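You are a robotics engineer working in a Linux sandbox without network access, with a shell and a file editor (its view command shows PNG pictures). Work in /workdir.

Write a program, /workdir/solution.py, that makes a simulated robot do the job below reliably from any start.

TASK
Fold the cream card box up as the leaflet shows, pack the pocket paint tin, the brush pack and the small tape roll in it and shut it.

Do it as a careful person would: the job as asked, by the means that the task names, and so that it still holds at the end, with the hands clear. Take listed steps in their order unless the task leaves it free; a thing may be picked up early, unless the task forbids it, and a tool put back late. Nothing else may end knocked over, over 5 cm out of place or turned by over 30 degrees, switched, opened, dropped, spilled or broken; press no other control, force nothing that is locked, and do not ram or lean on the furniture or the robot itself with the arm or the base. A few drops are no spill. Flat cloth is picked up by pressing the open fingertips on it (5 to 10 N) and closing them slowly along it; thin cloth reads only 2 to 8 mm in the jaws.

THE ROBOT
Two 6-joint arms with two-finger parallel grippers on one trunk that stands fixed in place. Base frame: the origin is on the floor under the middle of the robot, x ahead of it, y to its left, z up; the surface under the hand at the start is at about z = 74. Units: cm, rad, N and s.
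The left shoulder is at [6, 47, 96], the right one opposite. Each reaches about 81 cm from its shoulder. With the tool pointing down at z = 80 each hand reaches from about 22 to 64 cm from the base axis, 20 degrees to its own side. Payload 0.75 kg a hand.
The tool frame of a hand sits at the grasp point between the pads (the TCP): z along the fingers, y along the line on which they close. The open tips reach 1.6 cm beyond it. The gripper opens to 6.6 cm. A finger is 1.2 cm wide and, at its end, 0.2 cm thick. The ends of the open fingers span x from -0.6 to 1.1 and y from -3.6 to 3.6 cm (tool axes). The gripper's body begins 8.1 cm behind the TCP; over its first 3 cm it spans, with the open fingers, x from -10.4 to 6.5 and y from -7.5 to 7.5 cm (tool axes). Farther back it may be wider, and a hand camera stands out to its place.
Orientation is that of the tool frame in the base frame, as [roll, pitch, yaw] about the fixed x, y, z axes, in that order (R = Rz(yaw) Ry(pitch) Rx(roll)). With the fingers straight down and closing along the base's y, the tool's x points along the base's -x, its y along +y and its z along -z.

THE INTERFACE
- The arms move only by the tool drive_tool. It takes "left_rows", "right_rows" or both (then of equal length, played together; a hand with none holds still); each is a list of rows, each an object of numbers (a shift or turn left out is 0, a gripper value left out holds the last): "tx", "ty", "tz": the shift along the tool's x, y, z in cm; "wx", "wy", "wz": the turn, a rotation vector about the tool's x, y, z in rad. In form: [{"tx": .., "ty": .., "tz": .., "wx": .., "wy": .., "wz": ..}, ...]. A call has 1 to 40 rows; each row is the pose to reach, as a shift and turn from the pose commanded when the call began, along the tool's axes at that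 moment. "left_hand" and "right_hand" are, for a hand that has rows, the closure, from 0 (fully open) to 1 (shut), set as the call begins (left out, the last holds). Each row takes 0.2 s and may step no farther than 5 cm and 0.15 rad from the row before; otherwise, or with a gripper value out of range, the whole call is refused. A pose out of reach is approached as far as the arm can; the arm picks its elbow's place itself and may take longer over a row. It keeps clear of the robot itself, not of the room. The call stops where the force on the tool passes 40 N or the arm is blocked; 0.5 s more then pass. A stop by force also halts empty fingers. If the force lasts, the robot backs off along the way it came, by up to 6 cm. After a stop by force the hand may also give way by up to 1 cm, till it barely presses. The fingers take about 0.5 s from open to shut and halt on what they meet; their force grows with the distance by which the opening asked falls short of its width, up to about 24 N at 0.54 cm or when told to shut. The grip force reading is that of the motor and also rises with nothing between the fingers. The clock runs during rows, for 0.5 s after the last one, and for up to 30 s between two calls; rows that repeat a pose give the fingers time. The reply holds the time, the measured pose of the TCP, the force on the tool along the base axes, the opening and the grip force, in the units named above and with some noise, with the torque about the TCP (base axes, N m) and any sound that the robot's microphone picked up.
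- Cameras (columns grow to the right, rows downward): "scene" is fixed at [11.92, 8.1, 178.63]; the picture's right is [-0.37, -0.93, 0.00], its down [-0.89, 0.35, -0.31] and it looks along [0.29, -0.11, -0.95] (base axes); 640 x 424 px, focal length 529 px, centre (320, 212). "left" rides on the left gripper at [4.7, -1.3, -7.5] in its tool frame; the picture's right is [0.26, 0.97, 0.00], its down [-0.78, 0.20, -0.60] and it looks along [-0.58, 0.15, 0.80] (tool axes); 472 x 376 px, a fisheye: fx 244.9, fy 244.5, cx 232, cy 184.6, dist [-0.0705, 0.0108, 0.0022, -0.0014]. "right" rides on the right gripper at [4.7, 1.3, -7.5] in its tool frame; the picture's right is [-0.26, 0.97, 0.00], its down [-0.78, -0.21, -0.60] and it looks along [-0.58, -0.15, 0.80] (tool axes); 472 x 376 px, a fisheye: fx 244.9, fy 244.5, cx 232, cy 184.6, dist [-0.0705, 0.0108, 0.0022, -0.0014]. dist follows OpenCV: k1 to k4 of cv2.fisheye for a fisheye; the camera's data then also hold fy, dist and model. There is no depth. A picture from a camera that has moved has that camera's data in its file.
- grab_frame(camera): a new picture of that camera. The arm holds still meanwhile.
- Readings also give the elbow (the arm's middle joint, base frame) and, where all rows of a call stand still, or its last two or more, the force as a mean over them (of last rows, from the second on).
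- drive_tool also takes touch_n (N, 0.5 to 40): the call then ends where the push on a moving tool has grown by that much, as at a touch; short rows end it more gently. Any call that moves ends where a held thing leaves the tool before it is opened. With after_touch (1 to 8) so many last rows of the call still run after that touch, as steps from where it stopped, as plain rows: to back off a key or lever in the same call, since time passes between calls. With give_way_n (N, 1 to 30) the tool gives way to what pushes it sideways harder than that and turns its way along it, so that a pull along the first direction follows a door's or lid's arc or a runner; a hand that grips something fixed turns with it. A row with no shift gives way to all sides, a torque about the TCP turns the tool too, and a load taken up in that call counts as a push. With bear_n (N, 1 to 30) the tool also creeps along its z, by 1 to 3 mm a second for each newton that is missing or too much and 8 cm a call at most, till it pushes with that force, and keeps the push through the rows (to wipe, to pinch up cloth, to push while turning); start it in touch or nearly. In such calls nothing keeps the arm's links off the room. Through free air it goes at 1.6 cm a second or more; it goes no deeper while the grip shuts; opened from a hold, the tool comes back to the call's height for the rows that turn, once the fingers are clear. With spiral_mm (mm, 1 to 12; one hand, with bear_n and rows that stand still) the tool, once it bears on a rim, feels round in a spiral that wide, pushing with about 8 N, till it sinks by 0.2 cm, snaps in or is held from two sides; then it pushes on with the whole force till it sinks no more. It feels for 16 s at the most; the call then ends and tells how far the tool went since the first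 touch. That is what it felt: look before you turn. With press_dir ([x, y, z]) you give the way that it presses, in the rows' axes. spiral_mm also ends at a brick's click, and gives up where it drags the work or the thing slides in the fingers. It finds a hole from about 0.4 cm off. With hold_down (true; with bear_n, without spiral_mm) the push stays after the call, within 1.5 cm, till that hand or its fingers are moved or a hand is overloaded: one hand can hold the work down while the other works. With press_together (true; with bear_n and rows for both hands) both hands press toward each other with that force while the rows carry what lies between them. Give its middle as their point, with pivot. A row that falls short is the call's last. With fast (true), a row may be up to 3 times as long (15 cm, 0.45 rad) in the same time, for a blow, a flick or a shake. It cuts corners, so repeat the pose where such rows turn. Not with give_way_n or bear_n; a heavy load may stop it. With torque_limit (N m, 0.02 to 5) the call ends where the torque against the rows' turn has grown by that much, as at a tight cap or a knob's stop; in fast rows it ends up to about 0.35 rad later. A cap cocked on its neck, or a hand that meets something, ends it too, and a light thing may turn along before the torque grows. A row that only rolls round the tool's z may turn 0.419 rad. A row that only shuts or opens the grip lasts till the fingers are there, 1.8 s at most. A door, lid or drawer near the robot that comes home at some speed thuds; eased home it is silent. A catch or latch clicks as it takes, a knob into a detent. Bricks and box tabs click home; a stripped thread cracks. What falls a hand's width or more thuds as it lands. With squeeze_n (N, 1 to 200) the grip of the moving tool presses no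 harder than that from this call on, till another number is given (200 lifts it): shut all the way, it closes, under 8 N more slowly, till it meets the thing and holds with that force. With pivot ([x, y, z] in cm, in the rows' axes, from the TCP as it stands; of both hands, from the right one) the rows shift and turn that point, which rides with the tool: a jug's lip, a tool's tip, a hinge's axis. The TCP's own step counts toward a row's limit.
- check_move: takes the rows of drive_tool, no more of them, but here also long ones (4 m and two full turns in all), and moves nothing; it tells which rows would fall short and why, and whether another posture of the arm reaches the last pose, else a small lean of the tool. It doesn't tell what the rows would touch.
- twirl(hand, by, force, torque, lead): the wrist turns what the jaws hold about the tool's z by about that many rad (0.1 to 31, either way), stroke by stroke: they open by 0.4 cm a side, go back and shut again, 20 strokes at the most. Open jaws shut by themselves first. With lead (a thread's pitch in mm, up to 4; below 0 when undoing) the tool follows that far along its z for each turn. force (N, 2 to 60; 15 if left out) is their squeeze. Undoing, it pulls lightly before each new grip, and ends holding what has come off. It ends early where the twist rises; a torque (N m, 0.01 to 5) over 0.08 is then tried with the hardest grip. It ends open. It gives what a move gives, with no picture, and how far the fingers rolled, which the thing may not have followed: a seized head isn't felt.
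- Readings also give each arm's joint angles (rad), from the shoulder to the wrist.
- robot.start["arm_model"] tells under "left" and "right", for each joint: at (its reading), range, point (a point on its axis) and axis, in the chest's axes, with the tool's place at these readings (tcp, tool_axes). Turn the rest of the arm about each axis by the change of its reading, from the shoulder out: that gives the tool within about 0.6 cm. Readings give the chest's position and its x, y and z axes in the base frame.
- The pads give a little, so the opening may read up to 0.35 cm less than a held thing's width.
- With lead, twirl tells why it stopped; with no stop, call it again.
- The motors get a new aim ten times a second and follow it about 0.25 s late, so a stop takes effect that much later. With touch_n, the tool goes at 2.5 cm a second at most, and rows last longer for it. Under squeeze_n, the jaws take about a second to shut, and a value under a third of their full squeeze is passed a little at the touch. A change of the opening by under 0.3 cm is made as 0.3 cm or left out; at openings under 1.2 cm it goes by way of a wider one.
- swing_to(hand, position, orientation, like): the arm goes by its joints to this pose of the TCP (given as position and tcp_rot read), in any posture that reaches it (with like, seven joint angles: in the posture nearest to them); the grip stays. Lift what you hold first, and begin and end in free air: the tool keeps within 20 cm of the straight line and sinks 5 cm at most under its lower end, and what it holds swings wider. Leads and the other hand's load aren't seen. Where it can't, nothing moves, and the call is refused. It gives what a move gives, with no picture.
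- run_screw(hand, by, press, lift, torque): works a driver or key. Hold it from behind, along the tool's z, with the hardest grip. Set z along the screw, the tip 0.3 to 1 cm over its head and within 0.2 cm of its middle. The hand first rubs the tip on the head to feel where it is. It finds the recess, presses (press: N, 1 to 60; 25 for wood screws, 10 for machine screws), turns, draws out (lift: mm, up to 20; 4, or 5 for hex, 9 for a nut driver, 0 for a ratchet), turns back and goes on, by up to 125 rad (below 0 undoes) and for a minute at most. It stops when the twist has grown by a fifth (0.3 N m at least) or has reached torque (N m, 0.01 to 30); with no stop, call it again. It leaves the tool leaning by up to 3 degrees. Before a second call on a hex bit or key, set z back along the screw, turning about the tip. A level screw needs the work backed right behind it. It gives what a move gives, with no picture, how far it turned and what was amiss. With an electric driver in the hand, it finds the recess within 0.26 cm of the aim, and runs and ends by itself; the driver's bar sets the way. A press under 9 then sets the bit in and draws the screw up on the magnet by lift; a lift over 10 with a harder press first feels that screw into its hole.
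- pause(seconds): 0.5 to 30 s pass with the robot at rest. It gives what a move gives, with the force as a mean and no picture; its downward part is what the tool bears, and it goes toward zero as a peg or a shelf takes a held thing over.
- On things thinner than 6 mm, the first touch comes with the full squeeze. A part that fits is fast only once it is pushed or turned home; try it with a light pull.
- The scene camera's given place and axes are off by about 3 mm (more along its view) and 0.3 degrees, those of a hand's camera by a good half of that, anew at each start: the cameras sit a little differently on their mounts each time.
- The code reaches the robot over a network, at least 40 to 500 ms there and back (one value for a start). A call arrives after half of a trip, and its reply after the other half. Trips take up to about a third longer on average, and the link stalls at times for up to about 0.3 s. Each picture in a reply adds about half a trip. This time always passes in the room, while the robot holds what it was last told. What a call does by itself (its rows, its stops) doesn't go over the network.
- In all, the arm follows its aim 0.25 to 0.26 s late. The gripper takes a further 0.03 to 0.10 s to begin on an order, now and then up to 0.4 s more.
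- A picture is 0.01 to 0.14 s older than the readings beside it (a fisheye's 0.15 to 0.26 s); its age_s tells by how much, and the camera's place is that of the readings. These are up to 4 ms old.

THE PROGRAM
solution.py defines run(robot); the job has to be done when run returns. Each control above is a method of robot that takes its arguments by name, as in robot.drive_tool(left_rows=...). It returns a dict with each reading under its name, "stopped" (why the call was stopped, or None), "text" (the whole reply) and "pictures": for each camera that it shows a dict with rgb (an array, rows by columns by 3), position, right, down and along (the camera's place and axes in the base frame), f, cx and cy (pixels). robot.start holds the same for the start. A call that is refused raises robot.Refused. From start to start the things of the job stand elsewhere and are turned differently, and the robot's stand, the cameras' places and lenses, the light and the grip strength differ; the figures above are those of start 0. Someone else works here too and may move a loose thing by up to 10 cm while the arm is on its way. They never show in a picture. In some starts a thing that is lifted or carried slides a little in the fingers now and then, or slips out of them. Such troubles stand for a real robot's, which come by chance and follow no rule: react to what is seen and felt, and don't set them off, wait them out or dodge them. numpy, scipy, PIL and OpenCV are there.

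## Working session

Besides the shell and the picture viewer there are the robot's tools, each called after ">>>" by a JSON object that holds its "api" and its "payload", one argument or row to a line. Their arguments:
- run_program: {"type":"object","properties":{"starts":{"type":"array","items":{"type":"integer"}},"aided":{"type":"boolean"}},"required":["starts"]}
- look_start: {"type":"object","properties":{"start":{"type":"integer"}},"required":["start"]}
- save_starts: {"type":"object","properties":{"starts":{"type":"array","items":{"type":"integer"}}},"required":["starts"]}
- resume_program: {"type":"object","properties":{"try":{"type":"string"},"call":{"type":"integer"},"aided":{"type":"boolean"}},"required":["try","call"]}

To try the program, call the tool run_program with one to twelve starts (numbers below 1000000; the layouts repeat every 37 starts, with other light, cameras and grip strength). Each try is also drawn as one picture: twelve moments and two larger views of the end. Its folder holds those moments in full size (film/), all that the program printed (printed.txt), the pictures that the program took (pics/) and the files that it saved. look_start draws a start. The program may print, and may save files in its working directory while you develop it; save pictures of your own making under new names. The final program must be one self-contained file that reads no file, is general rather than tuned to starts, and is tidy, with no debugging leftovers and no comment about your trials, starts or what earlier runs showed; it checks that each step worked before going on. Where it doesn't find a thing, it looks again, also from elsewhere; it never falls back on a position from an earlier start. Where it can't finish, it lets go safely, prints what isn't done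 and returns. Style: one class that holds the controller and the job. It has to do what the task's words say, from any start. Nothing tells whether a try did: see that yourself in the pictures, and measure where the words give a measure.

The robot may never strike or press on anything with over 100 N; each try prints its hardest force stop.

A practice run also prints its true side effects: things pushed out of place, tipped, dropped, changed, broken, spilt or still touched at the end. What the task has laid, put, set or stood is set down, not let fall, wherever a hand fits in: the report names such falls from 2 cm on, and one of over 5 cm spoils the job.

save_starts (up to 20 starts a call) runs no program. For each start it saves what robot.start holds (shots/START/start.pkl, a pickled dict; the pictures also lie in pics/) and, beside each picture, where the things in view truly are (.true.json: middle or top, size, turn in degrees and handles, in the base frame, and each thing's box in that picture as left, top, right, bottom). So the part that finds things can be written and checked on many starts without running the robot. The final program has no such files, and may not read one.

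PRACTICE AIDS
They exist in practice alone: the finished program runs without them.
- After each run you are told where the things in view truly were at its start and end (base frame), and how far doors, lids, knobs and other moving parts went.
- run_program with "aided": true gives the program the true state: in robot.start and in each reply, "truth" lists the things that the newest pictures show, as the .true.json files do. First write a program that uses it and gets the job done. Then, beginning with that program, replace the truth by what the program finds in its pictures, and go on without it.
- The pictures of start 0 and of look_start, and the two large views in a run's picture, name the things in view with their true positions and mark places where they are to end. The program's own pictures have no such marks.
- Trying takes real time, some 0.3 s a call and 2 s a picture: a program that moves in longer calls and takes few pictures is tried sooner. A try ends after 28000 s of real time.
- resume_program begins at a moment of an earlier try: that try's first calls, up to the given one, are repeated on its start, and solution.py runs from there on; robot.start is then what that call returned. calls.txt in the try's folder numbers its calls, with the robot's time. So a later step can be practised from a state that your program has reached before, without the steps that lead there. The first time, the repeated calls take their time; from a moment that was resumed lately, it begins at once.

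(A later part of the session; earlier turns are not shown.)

```bash
cd /workdir/dev; cat p3*
```

```text
    # ---- box model
    @property
    def O(self): return vec(*self.x[PLACE][:2], self.table)

    @property
    def B(self): return turn(W, np.degrees(self.x[PLACE][2]))

    @property
    def angle(self): return dict(zip(HINGES, np.degrees(self.x[FOLDS])))

    def at(self, u, v, w=0.): return self.O + self.B @ vec(u, v, w)

    def doubt(self, where, spread):
        """Forget how part of the estimate hangs together with the rest."""
        index = np.arange(len(self.x))[where]
        self.P[index, :] = 0; self.P[:, index] = 0; self.P[index, index] = np.square(spread)

    def placed(self, name, angles=None):
        """Rotation and shift that carry a panel from the flat blank to its place in the box frame."""
        parent, hinge, out, _ = PANELS[name]
        if parent is None: return np.eye(3), np.zeros(3)
        angles = angles or self.angle
        R, t = self.placed(parent, angles); own = turn(np.cross(out, W), angles[name]); pivot = vec(*hinge, .15)
        return R @ own, t + R @ (pivot - own @ pivot)

    def panel_block(self, name):
        R, t = self.placed(name); outline = np.array(PANELS[name][3]); lo, hi = outline.min(0), outline.max(0)
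        return self.at(*(R @ vec(*(lo + hi) / 2, .15) + t)), self.B @ R, vec(*(hi - lo) / 2, .15)

    def frames(self, angles=None):
        """Every panel's rotation and shift from the flat blank to the base frame."""
        angles, O, B = angles or self.angle, self.O, self.B
        own = [self.placed(n, angles) for n in PANELS]
        return np.array([B @ R for R, _ in own]), np.array([O + B @ t for _, t in own])

    # ---- seeing
    @staticmethod
    def given(picture):
        u, _, v = np.linalg.svd(np.column_stack([picture['right'], picture['down'], picture['along']]))
        return np.array(picture['position'], float), u @ v

    def view(self, name, picture=None):
        picture = picture or self.call('grab_frame', camera=name)['pictures'][name]
        rgb = np.float32(picture['rgb']) + 4
        view = dict(picture, name=name, pose=self.given(picture), shade=cv2.GaussianBlur(np.log(rgb.mean(2)), (0, 0), .7),
                    warmth=cv2.GaussianBlur(np.log(rgb[..., 0] / rgb[..., 2]), (0, 0), 1.), red=cv2.GaussianBlur(np.log(rgb[..., 0] / rgb[..., 1]), (0, 0), 1.))
        view['black'] = np.percentile(view['shade'], 96) - 1.2
        view['robot'] = np.vstack([self.hand_balls(h)[:10] * [1, 1, 1, 1.15] if h == name else np.vstack([self.hand_balls(h), self.arm_balls(h)]) for h in HANDS])
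        if name in HANDS:
            R = view['pose'][1] @ self.mount[name][1].T
            view['q'] = self.ik(name, view['pose'][0] - R @ self.mount[name][0], R)
        return view

    def eye(self, view):
        """Where the camera truly stood, by the present estimate."""
        name, (p, R) = view['name'], view['pose']
        if name in HANDS:
            (p0, R0, _), (p1, R1, _) = self.fk(name, view['q']), self.fk(name, view['q'] + self.x[JOINTS[name]] + self.x[SLACK])
            p, R = p1 + R1 @ R0.T @ (p - p0), R1 @ R0.T @ R
        seat = self.x[SEAT[name]]
        return p + R @ seat[:3], R @ exp_rot(seat[3:])

    @staticmethod
    def project(view, eye, points):
        d = (points - eye[0]) @ eye[1]
        if view.get('model') == 'fisheye':
            r = np.hypot(d[..., 0], d[..., 1]) + 1e-9; a = np.minimum(np.arctan2(r, d[..., 2]), 1.5)
            scale = a * np.polyval([*view['dist'][::-1], 1], a * a) / r
        else:
            scale = 1 / np.maximum(d[..., 2], 1e-3)
        return d[..., :2] * scale[..., None] * [view['f'], view.get('fy', view['f'])] + [view['cx'], view['cy']]

    @staticmethod
    def sample(image, pixels): return map_coordinates(image, [pixels[..., 1], pixels[..., 0]], order=1, mode='nearest')

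    @staticmethod
    def first_hit(frames, origin, points):
        """How far along the rays to points (1 is at the point) the card is first met."""
        nearest = np.full(len(points), np.inf)
        for R, t, (normals, limits) in zip(*frames, HULLS):
            o = R.T @ (origin - t); d = (points - origin) @ R
            s = (.15 - o[2]) / (d[:, 2] + 1e-9)
            hit = (s > 0) & ((o[:2] + d[:, :2] * s[:, None]) @ normals.T < limits).all(1)
            nearest[hit] = np.minimum(nearest, s)[hit]
        return nearest

    def in_sight(self, view, X):
        """Which of the points X lie within the picture and not behind the robot."""
        eye = self.eye(view); ray = X - eye[0]; depth = np.linalg.norm(ray, axis=1); half = np.array(view['shade'].shape[::-1]) / 2
        centre = view['robot'][:, :3] - eye[0]; along = ray @ centre.T / depth[:, None]; s = np.clip(along, 0, depth[:, None])
        return ((np.abs(self.project(view, eye, X) - half) < half - 6).all(1) & (ray @ eye[1][:, 2] > .55 * depth)
                & (s * s - 2 * s * along + (centre**2).sum(1) > view['robot'][:, 3]**2).all(1))

    def outline(self, view, angles=None, only=None):
        """The card's edges that the view should show: panel, point in the blank, pixel, normal in the picture, and whether it stands clear of other card."""
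        eye, frames = self.eye(view), self.frames(angles)
        panel, point, tangent, normal, cut = EDGES if only is None else (e[only[EDGES[0]]] for e in EDGES)
        R = frames[0][panel]; X = np.einsum('nij,nj->ni', R, point) + frames[1][panel]
        ray = X - eye[0]; depth = np.linalg.norm(ray, axis=1)
        across = np.cross(ray, np.einsum('nij,nj->ni', R, tangent)); across /= np.linalg.norm(across, axis=1)[:, None]
        facing = np.einsum('nij,nj,ni->n', R, normal, across); across *= np.where(facing < 0, -1, 1)[:, None]
        face = .15 * np.sign((R[:, :, 2] * across).sum(1))
        X, point = X + R[:, :, 2] * face[:, None], point + np.outer(face, W)
        pixel = self.project(view, eye, X); along = self.project(view, eye, X + .05 * np.einsum('nij,nj->ni', R, tangent)) - pixel
        n = along[:, ::-1] * [1, -1] / (np.linalg.norm(along, axis=1)[:, None] + 1e-9)
        n *= np.sign(((self.project(view, eye, X + .05 * across) - pixel) * n).sum(1))[:, None]
        beside = self.first_hit(frames, eye[0], X + across * (.25 + depth[:, None] * .008))
        clear = np.isinf(beside) & np.isinf(self.first_hit(frames, eye[0], X + across * .06))
        seen = (self.first_hit(frames, eye[0], X - across * .2) > 1 - 1 / depth) & (clear | cut & (beside > 1 + .8 / depth))
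        seen &= self.in_sight(view, X) & (np.linalg.norm(along, axis=1) > .02 * view['f'] / depth)
        seen &= np.minimum(self.sample(view['shade'], pixel - 4 * n), self.sample(view['shade'], pixel + 4 * n)) > view['black']
        return panel[seen], point[seen], pixel[seen], n[seen], clear[seen]

    def contrast(self, view, pixel, n, clear, reach):
        """The strength of a card's edge at half-pixel steps along the normals."""
        at = pixel[:, None] + np.arange(-reach - 3, reach + 3.1, .5)[None, :, None] * n[:, None]
        shade, warmth = self.sample(view['shade'], at), self.sample(view['warmth'], at)
        step, tint = shade[:, 4:-8] - shade[:, 8:-4], warmth[:, 4:-8] - warmth[:, 8:-4]
        lighter, warmer = shade[:, :-12] - shade[:, 12:], warmth[:, :-12] - warmth[:, 12:]
        against_table = np.hypot(step, 2 * tint) * ((warmer > .08) | (warmer > -.03) & (lighter > .2)) * (lighter < 1.05)
        return np.where(clear[:, None], against_table, np.abs(step) * (np.abs(lighter) < .8))

    def slopes(self, view, panel, point, n):
        """Where points of the card lie along the normals n in the picture, and how that changes with the estimate."""
        eye, (Rs, ts), name = self.eye(view), self.frames(), view['name']
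        X = np.einsum('nij,nj->ni', Rs[panel], point) + ts[panel]
        at = (self.project(view, eye, X) * n).sum(1)
        g = np.column_stack([(self.project(view, eye, X + d * 1e-3) * n).sum(1) - at for d in np.eye(3)]) * 1e3
        def spin(centre): return np.cross(X - centre, g)
        J = np.zeros((len(X), len(self.x)))
        J[:, SEAT[name]] = -np.hstack([g @ eye[1], spin(eye[0]) @ eye[1]])
        if name in HANDS:
            tcp, _, arm = self.fk(name, view['q'] + self.x[JOINTS[name]])
            J[:, JOINTS[name]] = J[:, SLACK] = -np.hstack([g, spin(tcp)]) @ arm
        J[:, PLACE] = np.column_stack([g[:, :2], spin(self.O)[:, 2]])
        for i, (_, hinge, out, _) in enumerate(list(PANELS.values())[1:]):
            J[:, FOLDS.start + i] = spin(Rs[i + 1] @ vec(*hinge, .15) + ts[i + 1]) @ (Rs[i + 1] @ np.cross(out, W)) * CARRIES[panel, i]
        return at, J, np.linalg.norm(g, axis=1)

    def correct(self, prior, J, error, weight):
        """One step of the estimate toward what was measured; gives the covariance after it."""
        H = J.T @ (J * weight[:, None])
        after = np.linalg.solve(np.eye(len(prior)) + self.P @ H, self.P)
        self.x = prior + after @ (J.T @ (weight * error) + H @ (self.x - prior))
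        return (after + after.T) / 2

    def align(self, view, prior, reaches):
        """Draw the model's edges onto the picture's; gives the covariance, how many points agree and how many should be seen."""
        after, agree, pixel = self.P, 0, ()
        for reach in reaches:
            panel, point, pixel, n, clear = self.outline(view)
            if len(pixel) < 8: return self.P, 0, len(pixel)
            strength = self.contrast(view, pixel, n, clear, reach)
            best = np.clip((strength * (1 - .5 * np.linspace(-1, 1, strength.shape[1])**2)).argmax(1), 1, strength.shape[1] - 2)
            a, b, c = (strength[np.arange(len(best)), best + k] for k in (-1, 0, 1))
            found = (b > np.where(clear, .12, .07)) & (b >= a) & (b >= c)
            target = (pixel * n).sum(1) - reach + (best + np.clip((a - c) / (2 * a - 4 * b + 2 * c - 1e-6), -.5, .5)) / 2
            for _ in range(2):
                at, J, scale = self.slopes(view, panel, point, n)
                noise = np.hypot(.7, .06 * scale) * np.where(clear, 1, 2.5)
                after = self.correct(prior, J, target - at, found / noise**2 / (1 + ((target - at) / (.3 * reach))**2)**2)
            agree = (found & (np.abs(target - at) < 1.2) & clear).sum()
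        return after, agree, clear.sum()

    def observe(self, view, tries=1):
        """Update the estimate from a picture; false, and no change, if the picture does not bear the model out."""
        self.doubt(SLACK, vec(1.5, 2, 2.5, 4, 5, 4) * 1e-3)
        prior, results = self.x.copy(), []
        panel, point, _, n, _ = self.outline(view)
        if len(panel) < 8: return False
        J = self.slopes(view, panel, point, n)[1]
        spread = np.sqrt(np.percentile(((J @ self.P) * J).sum(1), 80))
        reaches = [r for r in (26, 18, 12, 8, 5) if r < 3.5 * spread + 2] + [3, 3]
        sizes, modes = np.linalg.eigh(self.P @ J.T @ J @ self.P)
        kicks = [self.P @ J.T @ J @ m for m in modes.T[::-1][:3]]
        kicks = [k * 1.2 * spread / np.sqrt(np.mean((J @ k)**2) + 1e-12) * s for k in kicks for s in (1, -1)]
        for kick in ([0] + kicks)[:tries]:
            self.x = prior + kick
            after, agree, expected = self.align(view, prior, reaches)
            results.append((agree - .3 * expected, agree, expected, self.x, after))
            if agree > .8 * expected and agree > 40: break
        _, agree, expected, x, after = max(results, key=lambda r: r[0])
        good = agree > max(.55 * expected, 20)
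        self.note('see', view['name'], agree, expected, len(results), 'spread %.1f' % spread, '' if good else 'REJECTED')
        self.x, self.P = (x, after) if good else (prior, self.P)
        self.x[SLACK] = 0
        return good

    def plan(self, view, image, height, grid):
        """The picture as a map of the level plane at a height over the table."""
        pixels = np.float32(self.project(view, self.eye(view), np.dstack([*grid, np.full_like(grid[0], self.table + height)])))
        return cv2.remap(image, pixels, None, cv2.INTER_LINEAR, borderMode=cv2.BORDER_REPLICATE)

    def search(self, view, yaws):
        """Find the box anywhere on the table by its outline."""
        cell, half = .4, 90
        grid = np.meshgrid(np.arange(-20, 110, cell), np.arange(-70, 90, cell))
        shade, warmth = (self.plan(view, view[k], .2, grid) for k in ('shade', 'warmth'))
        floor = np.percentile(shade[100:280, 110:220], 90) - 1.
        gx, gy = (cv2.Sobel(np.maximum(shade, floor) + 2 * warmth, cv2.CV_32F, *d) / 8 for d in ((1, 0), (0, 1)))
        size = np.hypot(gx, gy) + .06; gx, gy = (cv2.GaussianBlur(g / size, (0, 0), 1.) for g in (gx, gy))
        eye, best = self.eye(view)[0], (-np.inf,)
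        for yaw in yaws:
            self.x[PLACE][2] = np.radians(yaw); shape = np.zeros((2 * half + 1,) * 2, np.uint8)
            for R, t, panel in zip(*self.frames(), PANELS.values()):
                X = np.column_stack([panel[3], np.full(len(panel[3]), .15)]) @ R.T + t
                X = eye + (X - eye) * ((self.table + .2 - eye[2]) / (X[:, 2:] - eye[2]))
                cv2.fillPoly(shape, [np.int32(((X - self.O)[:, :2] / cell + half) * 16)], 255, cv2.LINE_AA, 4)
            score = sum(cv2.filter2D(g, -1, cv2.Sobel(np.float32(shape), cv2.CV_32F, *d)) for g, d in ((gx, (1, 0)), (gy, (0, 1))))
            i = np.unravel_index(score.argmax(), score.shape)
            if score[i] > best[0]: best = score[i], grid[0][i], grid[1][i], np.radians(yaw)
        self.x[PLACE] = best[1:]; self.doubt(PLACE, (.6, .6, .03))
        return self.observe(view, 7)

    def finger_corner(self, view, pixel):
        x, y = np.round(pixel).astype(int) - 16
        patch = cv2.resize(np.float32(view['rgb'][y:y + 32, x:x + 32]).mean(2), None, fx=4, fy=4, interpolation=cv2.INTER_CUBIC)
        dark, light = np.percentile(patch[-12:], 15), np.percentile(patch[:12], 10)
        labels = cv2.connectedComponents(np.uint8(patch < dark + min(light - dark, 90) / 2))[1]
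        rows, columns = np.nonzero(labels == np.bincount(labels[-1], minlength=2)[1:].argmax() + 1)
        if light < dark + 30 or not len(rows) or rows.min() < 4: return vec(np.nan, np.nan)
        return (vec(columns[rows <= rows.min() + 1].mean(), rows.min()) + .5) / 4 - .5 + [x, y]

    def seat_camera(self, h, views):
        """Tell how the camera sits on the hand from where it shows the open fingers' corners."""
        p, R = self.mount[h]
        def pixels(seat): return self.project(views[0], (p + R @ seat[:3], R @ exp_rot(seat[3:])), CORNERS)
        seen = np.array([np.ravel([self.finger_corner(v, c) for c in pixels(np.zeros(6))]) for v in views])
        if (np.isfinite(seen).sum(0) < 2).any(): return
        seat, J = self.x[SEAT[h]], np.zeros((4, len(self.x)))
        J[:, SEAT[h]] = np.column_stack([(pixels(seat + d) - pixels(seat)).ravel() * 1e4 for d in np.eye(6) * 1e-4])
        self.P = self.correct(self.x.copy(), J, np.nanmedian(seen, 0) - pixels(seat).ravel(), np.full(4, 1.5))

    def calibrate(self, h):
        """Look at the flat blank from several postures, which tells how far the arm's joints are off their readings."""
        views, agreed = [self.view(h, self.robot.start['pictures'][h])], 0
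        for u, v, w, roll, tilt, way in ((0, 0, 15, 0, 0, 0), (-7, 8, 10, -80, 20, 80), (-7, -9, 9, 0, 25, 0), (7, -6, 9, 90, 25, -50), (7, 9, 8, 0, 30, 40),
                                         (0, 6, 7, -80, 5, 0), (-6, 0, 8, 100, 20, -90), (0, 16, 12, 45, 10, 0), (-5, -5, 13, -45, 20, 40), (3, 0, 12, 0, 25, 0)):
            p = self.at(u, v, w); home = self.toward(h, p)
            wanted = lean(turn(W, way) @ home, tilt) @ upright(turn(W, roll - 90) @ home)
            options = [(np.degrees(np.linalg.norm(log_rot(wanted.T @ R))) + d * 3, [(p + home * d, R), (p + home * d - 1.2 * W, R)], None)
                       for _, R in self.attitudes(h, p) for d in (0, 5, 10, 15)]
            self.travel(h, *self.ranked(h, options, 6.6, avoid=self.hand_balls(HANDS[h == 'left']))[0][1][0], grip=6.6)
            self.settle(h, -1.2 * W); self.wait(.5)
            views.append(self.view(h)); agreed += self.observe(views[-1], 7)
            if agreed == 7: break
        self.seat_camera(h, views)
        self.goal[h] = self.tip(h)
        self.park(h)
        return agreed >= 4

    def table_map(self, view, xs, ys):
        """The colours (shade, warmth, redness) on a grid over the table, and where the view shows neither robot nor box."""
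        X = np.dstack([*np.meshgrid(xs, ys, indexing='ij'), np.full((len(xs), len(ys)), self.table)]).reshape(-1, 3)
        pixel = self.project(view, self.eye(view), X)
        free = self.in_sight(view, X) & np.isinf(self.first_hit(self.frames(), self.eye(view)[0], X))
        return np.column_stack([self.sample(view[k], pixel) for k in ('shade', 'warmth', 'red')]).reshape(len(xs), -1, 3), free.reshape(len(xs), -1)

    def bare(self, view):
        """The bare table's colour in a view."""
        colour, free = self.table_map(view, np.arange(self.near + 1, self.far - 1), np.arange(self.right + 1, self.right + 55))
        return np.median(colour[free], 0) if free.sum() > 20 else np.full(3, np.nan)

    def measure_table(self, views):
        """Find the table's near and right edges and the foot of the leaflet."""
        xs, ys = np.arange(6, 90, .4), np.arange(-60, 50, .4)
        votes = 0
        for view in views:
            colour, free = self.table_map(view, xs, ys); shade, warmth, _ = np.moveaxis(colour - self.bare(view), 2, 0)
            votes = votes + free * np.isfinite(shade) * np.where((np.abs(warmth) < .11) & (shade > -.65) & (shade < .27), 1., -1.)
        def rise(profile, places, low, high):
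            step = np.convolve(profile, np.r_[np.linspace(.5, 1, 9), 0, -np.linspace(1, .5, 9)], 'same')
            return places[np.where((places > low) & (places < high), step, -np.inf).argmax()]
        def rows(low, high): return votes[:, (ys > low) & (ys < high)].sum(1)
        def columns(low, high): return votes[(xs > low) & (xs < high)].sum(0)
        self.near = rise(rows(self.O[1] - 28, self.O[1] + 5), xs, 14, self.O[0] - 5)
        self.right = rise(columns(self.near + 2, self.near + 32), ys, -52, self.O[1] - 18)
        self.far = rise(-rows(self.right + 20, self.right + 50), xs, self.near + 28, self.near + 55)
        end = rise(-columns(self.far + 1, self.far + 6), ys, self.right + 3, self.right + 30)
        tilt = lean(U, 15)
        self.blocks = [(vec(self.far, end + 25, self.table) + tilt @ vec(4, 0, 16), tilt, vec(4, 25, 18)), (vec(0, 0, self.table), np.eye(3), vec(17, 70, 9))]
        self.note('table', np.round([self.near, self.right, self.far, end], 1))

    def item_block(self, name):
        x, y, yaw = self.items[name]
        return vec(x, y, self.table + SIZES[name][2] / 2), turn(W, yaw), SIZES[name] / 2

    def spot(self, view, name):
        """A thing's pose (x, y, turn), found by its colour and fitted to its silhouette; None if the view doesn't show it well."""
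        size, cell, eye = SIZES[name], .12, self.eye(view)[0]
        xs, ys = np.arange(self.near - 4, self.far + 20, cell), np.arange(self.right - 4, self.right + 66, cell)
        warmth, red = (self.plan(view, view[k], size[2], np.meshgrid(xs, ys)) - b for k, b in zip(('warmth', 'red'), self.bare(view)[1:]))
        mask = {'paint tin': warmth < -.24, 'brush pack': (red > .42) & (warmth < 1.75 * red), 'tape roll': (warmth - red > .34) & (red < .45 * (warmth - red))}[name]
        mask = cv2.morphologyEx(cv2.morphologyEx(np.uint8(mask), cv2.MORPH_OPEN, np.ones((2, 2))), cv2.MORPH_CLOSE, np.ones((9, 9)))
        ways = np.array([heading(a)[:2] for a in range(0, 360, 10)]).T
        best = .2, None
        for contour in cv2.findContours(mask, cv2.RETR_EXTERNAL, cv2.CHAIN_APPROX_NONE)[0]:
            hull = cv2.convexHull(contour)
            if not .5 < cv2.contourArea(hull) * cell**2 / (size[0] * size[1]) < 2.2: continue
            points = hull[:, 0] * cell + [xs[0], ys[0]]; reach = (points @ ways).max(0)
            rim = np.column_stack([points[(points @ ways).argmax(0)] + .3 * ways.T, np.full(36, self.table + size[2])])
            shown = self.in_sight(view, rim) & (self.first_hit(self.frames(), eye, rim) > 1)
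            if shown.sum() < 27: continue
            shrink = (eye[2] - self.table - size[2]) / (eye[2] - self.table)
            def misfit(a):
                top = footprint(name, a)
                return ((np.vstack([top, eye[:2] + (top - eye[:2]) * shrink]) @ ways).max(0) + a[3] - reach)[shown]
            fit = min((least_squares(misfit, [*points.mean(0), yaw, 0], x_scale=[1, 1, 20, 1]) for yaw in (0, 60, 120)), key=lambda f: f.cost)
            error = np.hypot(fit.fun.std(), fit.x[3] * .4)
            self.note('fit', name, view['name'], np.round(fit.x, 2), round(fit.fun.std(), 2), shown.sum()) if error > .2 else 0
            if error < best[0] and fit.x[0] > self.near - 2 and fit.x[1] > self.right - 2: best = error, fit.x[:3] * [1, 1, name != 'tape roll']
        return best[1]
```

```bash
cd /workdir/dev; cat p4*
```

```text
    # ---- moving things about
    def slide(self, h, path, force=10):
        """Drag what the fingertip presses on through the points of path."""
        R, z = self.goal[h][1], self.goal[h][0][2]
        way = unit((path[0] - self.goal[h][0]) * vec(1, 1, 0))
        self.shift(h, way * .1, push=(way * .35 - W) * force, rows=2)
        self.move(h, [(vec(*p[:2], z), R) for p in path], step=.7, ease=2, push=(way * .35 - W) * force)
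        self.shift(h, 0, push=-force * W, rows=2)

    def presser(self, hands, spots, path, avoid=None):
        """Hand, point and attitude for pressing on one of spots (cost, u, v) and following path(point)."""
        ways = []
        for h in hands:
            balls = self.hand_balls(HANDS[h == 'left']) if avoid is None else avoid
            options = [(extra + c, [(p, R)], (h, p, R)) for extra, u, v in spots for p in [self.at(u, v, .3)] if min(p[0], path(p)[-1][0]) > self.near + 2
                       for c, R in self.attitudes(h, p)]
            ways += [(cost + 20 * max(0, 1 - self.margin(h, [(x, R) for x in path(p)], 0, balls)), (h, p, R))
                     for cost, _, (_, p, R) in self.ranked(h, options, 0, keep=40, avoid=balls, panels=self.standing())]
        self.note('presser', round(min(w[0] for w in ways)))
        return min(ways, key=lambda w: w[0])[1]

    def turn_box(self):
        """Pin one end of the blank with the right hand and swing the other round with the left."""
        yaw = np.degrees(self.x[PLACE][2])
        _, pin, R = self.presser(['right'], [(0, 0, -15.5), (4, 0, -10.6)], lambda p: [p])
        def path(p): return [pin + turn(W, -a) @ (p - pin) for a in np.linspace(0, yaw, 6)[1:]]
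        spots = [(0, u, 10.6) for u in (-11, 11)] + [(3, u, 22) for u in (-10.3, 10.3)] + [(10, 0, 10.6)]
        _, p, S = self.presser(['left'], spots, path, self.balls(pin, R, 0))
        self.hold('right', pin, R, 7); self.hold('left', p, S, 14)
        self.slide('left', path(self.goal['left'][0]), 14)
        self.let_go('left'); self.let_go('right')

    def drag_box(self, to):
        flat = [(0, 0, 10.6), (3, 0, 16)] + [(0, 0, v) for v in (-3, 2)] * (not self.packed) + [(1, 0, -10.6)] * bool(self.angle['front'] < 5)
        h, p, R = self.presser(HANDS, flat, lambda p: [p + to - self.O])
        self.hold(h, p, R, 10)
        self.slide(h, [self.goal[h][0] + to - self.O])
        self.let_go(h)

    def place_box(self, x, y):
        """Bring the box to a place on the table, square to its edges."""
        to = vec(x, y, self.table)
        def askew(): return abs(np.degrees(self.x[PLACE][2])) > (3.5 if self.angle['near'] < 5 else 12) and self.angle['front'] < 5
        self.attempt('moving the box into reach', lambda: not askew() and np.linalg.norm(to - self.O) < 1.3,
                     lambda: self.turn_box() if askew() else self.drag_box(to), 8)

    def box_track(self, places):
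        """The outlines that the box's panels cover as it is turned square and dragged through places."""
        pin = self.at(0, -15.5); yaw = np.degrees(self.x[PLACE][2])
        poses = [(pin + turn(W, -a) @ (self.O - pin), yaw - a) for a in np.linspace(0, yaw, 4)]
        for x, y in places: poses += [(p, 0) for p in np.linspace(poses[-1][0], vec(x, y, 0), 8)]
        shapes = [(np.column_stack([p[3], np.zeros(len(p[3]))]) @ R.T + t) for n, p in PANELS.items() for R, t in [self.placed(n)]]
        return [(shape @ turn(W, a).T + p)[:, :2] for p, a in poses for shape in shapes]

    def room_map(self, outlines):
        """A function that tells how far points on the table lie from the outlines."""
        image = np.ones((400, 400), np.uint8)
        for outline in outlines: cv2.fillPoly(image, [np.int32((outline + [0, 55]) * 4 * 16)], 0, shift=4)
        distance = cv2.distanceTransform(image, cv2.DIST_L2, 5) / 4
        return lambda points: self.sample(distance, (points + [0, 55]) * 4)

    def parking(self, name, items, room, reach, spacing):
        """The nearest pose for a thing, lying along x, that room finds clear and that keeps its distance from the other things."""
        places = np.dstack(np.meshgrid(np.arange(self.near, self.far, .5), np.arange(self.right, self.right + 22, .5))).reshape(-1, 2)
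        half = SIZES[name][:2] / 2
        shape = places[:, None] + np.dstack(np.meshgrid(np.linspace(-1, 1, 7), np.linspace(-1, 1, 3))).reshape(-1, 2) * half
        others = self.room_map([footprint(n, p) for n, p in items.items() if n != name])
        fingers = places[:, None] + [[0, half[1] + 1], [0, -half[1] - 1]]
        good = ((room(shape).min(1) > 0) & (others(shape).min(1) > spacing) & (others(fingers).min(1) > 1.8) & (places - half > [self.near + .6, self.right + .6]).all(1)
                & (np.linalg.norm(places - self.arm['right']['point'][1][:2], axis=1) < reach))
        if good.any(): return vec(*min(places[good], key=lambda p: np.linalg.norm(p - items[name][:2]) - min(p[1] - half[1] - self.right, 2)), 0)

    def plan_room(self, xs):
        """Choose where the box is folded, and the new places of the things that lie in the way."""
        plans = []
        for y in np.arange(min(3, self.right + 37.5), 18):
            pry = [footprint('tape roll', vec(xs[-1], y - 19.5, 0))]
            distance = self.room_map(self.box_track([(x, y) for x in xs]) + pry)
            for order in itertools.permutations(self.items):
                items, moves = dict(self.items), []
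                for name in order:
                    outline = footprint(name, items[name])
                    if distance(np.linspace(outline, np.roll(outline, 1, 0), 6)).min() > 1.3: continue
                    items[name] = self.parking(name, items, lambda p: distance(p) - 1.9, 61, 1.3)
                    if items[name] is None: break
                    moves.append((name, items[name]))
                else: plans.append((y * 1.5 + max(y - 7, 0) * 3 + sum(4 + np.linalg.norm((p - self.items[n])[:2]) * .2 for n, p in moves), y, moves))
            if plans and y > min(p[1] for p in plans) + 4: break
        if not plans: raise RuntimeError('there is no room to fold the box')
        return min(plans, key=lambda p: p[0])[1:]

    def look_down(self, x, y, height):
        R = upright(V); self.travel('right', self.reachable('right', vec(x, y, self.table + height), R), R, grip=6.6); self.wait(.5)
        return self.view('right')

    def find(self, name):
        """Look for a thing, first where it was seen last and then from other places."""
        posts = [(self.near + dx, self.right + dy, 16) for dx, dy in ((6, 9), (22, 8), (34, 4), (12, 22), (26, 20))]
        for i, post in enumerate([None] + posts):
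            if post is None and name not in self.items:
                pose = self.spot(self.view('scene'), name)
                if pose is None: continue
                self.items[name] = pose
            x, y, z = post or (*self.items[name][:2] - [7, 0], 12)
            view = self.look_down(max(x, 22), y, z)
            poses = {n: self.spot(view, n) for n in SIZES}
            self.items.update({n: p for n, p in poses.items() if p is not None})
            if poses[name] is not None: return
        raise RuntimeError(f'the {name} is not to be seen')

    def grasps(self, name, to, rise):
        """(cost, poses, tag) of the ways to take a thing and bring it to a pose."""
        pose, round_ = self.items[name], name == 'tape roll'
        for spin, tip, cant in itertools.product(range(0, 360, 30) if round_ else (0, 180), (0, 12, -12, 23, -23, 33, -33), (0, 6, -6)):
            G = turn(W, spin) @ lean(U, tip) @ lean(V, cant) @ upright(V)
            for change in range(-120, 121, 30) if round_ else (to[2] - pose[2] + 90) % 180 - 90 + vec(0, 180, -180):
                def poses(G=G, change=change):
                    return [(vec(*(pose + (to - pose) * t)[:2], self.table + .5 + .5 * abs(G[2, 0]) + z), turn(W, pose[2] + change * t) @ G)
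                            for t, z in ((0, 0), (0, rise), (.33, rise), (.67, rise), (1, rise), (1, .3 * (rise > 4)))]
                yield abs(tip) * .4 + abs(cant) * 1.5 + abs(change) * .02, poses, (G, change)

    def fetch(self, name):
        """Slide a thing that can't be taken where it lies to a better place."""
        h, p = 'right', vec(*self.items[name][:2], self.table + SIZES[name][2])
        room = self.room_map(self.box_track([])[:len(PANELS)] + [footprint(n, x) for n, x in self.items.items() if n != name])
        outline = footprint(name, self.items[name]); outline = np.linspace(outline, np.roll(outline, 1, 0), 5).reshape(-1, 2)
        def merit(d):
            clear = [room(outline + d[:2] * t).min() for t in np.linspace(0, 1, 8)]
            if min(clear) < min(clear[0], 1) - .1 or (outline + d[:2] < [self.near + .6, self.right + .6]).any(): return -np.inf
            return min(clear[-1], 3.5) * 3 - max(np.linalg.norm((p + d - self.arm[h]['point'][1])[:2]), 55) - np.linalg.norm(d) * .1
        d = max((heading(a) * r for a in range(0, 360, 15) for r in range(2, 17)), key=merit)
        if np.isinf(merit(d)): raise RuntimeError(f'the {name} is hemmed in')
        R = self.best(h, [(c, [(p, R), (p + d, R)], R) for c, R in self.attitudes(h, p)], 0, panels=self.standing())
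        self.travel(h, p - 7 * R[:, 2], R, grip=6.6)
        p = vec(*self.confirm(name)[:2], p[2])
        self.grip(h, 0, rows=1, squeeze_n=200)
        self.press(h, p, 7); self.slide(h, [p + d], 7); self.let_go(h)

    def confirm(self, name):
        self.wait(.5)
        pose, known = self.spot(self.view('right'), name), self.items[name]
        if pose is None: raise InterruptedError(f'the {name} is not under the hand')
        pose[2] = known[2] + (pose[2] - known[2] + 90) % 180 - 90
        self.items[name] = pose
        if np.linalg.norm((pose - known) * [1, 1, .1]) > 1.5: raise InterruptedError(f'the {name} has moved')
        return pose

    def carry(self, name, to, rise, then=np.zeros(3)):
        """Take a thing, lift it by rise, lower it at to, slide it on by then and let it go."""
        h, width = 'right', SIZES[name][1]
        opening = min(width + 1.9, 6.6)
        cost, poses, (G, change) = self.ranked(h, self.grasps(name, to, rise), width + .8, enough=.6, panels=self.standing(), items=set(self.items) - {name})[0]
        self.note('grasp', name, round(cost), np.round(G[:, 2], 2), round(change))
        if cost > 45: return self.fetch(name)
        (p, R), known = poses[0], self.items[name]
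        self.travel(h, p - 7.5 * R[:, 2], R, grip=6.6, squeeze_n=200)
        pose = self.confirm(name)
        p, R = vec(*pose[:2], p[2]), turn(W, pose[2] - known[2]) @ R
        self.move(h, [(p - 3 * R[:, 2], R), (p, R)], step=.9, ease=2, grip=opening)
        self.grip(h, 0, rows=10, squeeze_n=8)
        if abs(self.gap(h) - width + .15) > .6: raise InterruptedError(f'the {name} is not in the fingers')
        self.load = name
        self.shift(h, rise * W, step=1.5)
        self.move(h, poses[2:5], step=2., ease=2)
        if self.gap(h) < width - .8: raise InterruptedError(f'the {name} has slipped')
        self.go(h, poses[5][0] + W * .5, step=1., ease=2)
        if then.any(): self.shift(h, then, step=.6, ease=2)
        self.shift(h, -.6 * W, step=.25, push=-1. * W)
        self.load = None
        self.grip(h, min(width + .7, 6.6), squeeze_n=200)
        self.shift(h, -8 * self.goal[h][1][:, 2], step=1.5)
        self.items[name] = vec(*(to + then)[:2], to[2])

    def make_room(self, xs):
        """Put aside what lies in the box's way; gives the y at which it is to be folded."""
        for _ in range(9):
            y, moves = self.plan_room(xs)
            self.note('room', y, moves)
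            if not moves: return y
            try: self.carry(*moves[0], 2.4)
            except InterruptedError as why: self.back_off(why)
            self.find(moves[0][0])
        raise RuntimeError('making room for the box')

    def lies_packed(self, name):
        x, y, yaw = self.items[name]; u, v = ((footprint(name, self.items[name]) - self.O[:2]) @ self.B[:2, :2]).T
        return np.abs(u).max() < 7.2 and v.min() > -6.9 and v.max() < 7.4

    def pack(self, name):
        def put():
            u, v, yaw = BERTHS[name]; short = 2 * (name == 'brush pack')
            self.carry(name, vec(*self.at(u, v - short)[:2], yaw + np.degrees(self.x[PLACE][2])), 6, self.B[:, 1] * short)
        self.find(name)
        self.attempt(f'packing the {name}', lambda: self.lies_packed(name), put, 6, lambda: (self.survey(), self.find(name)))
        self.packed.append(name)
```

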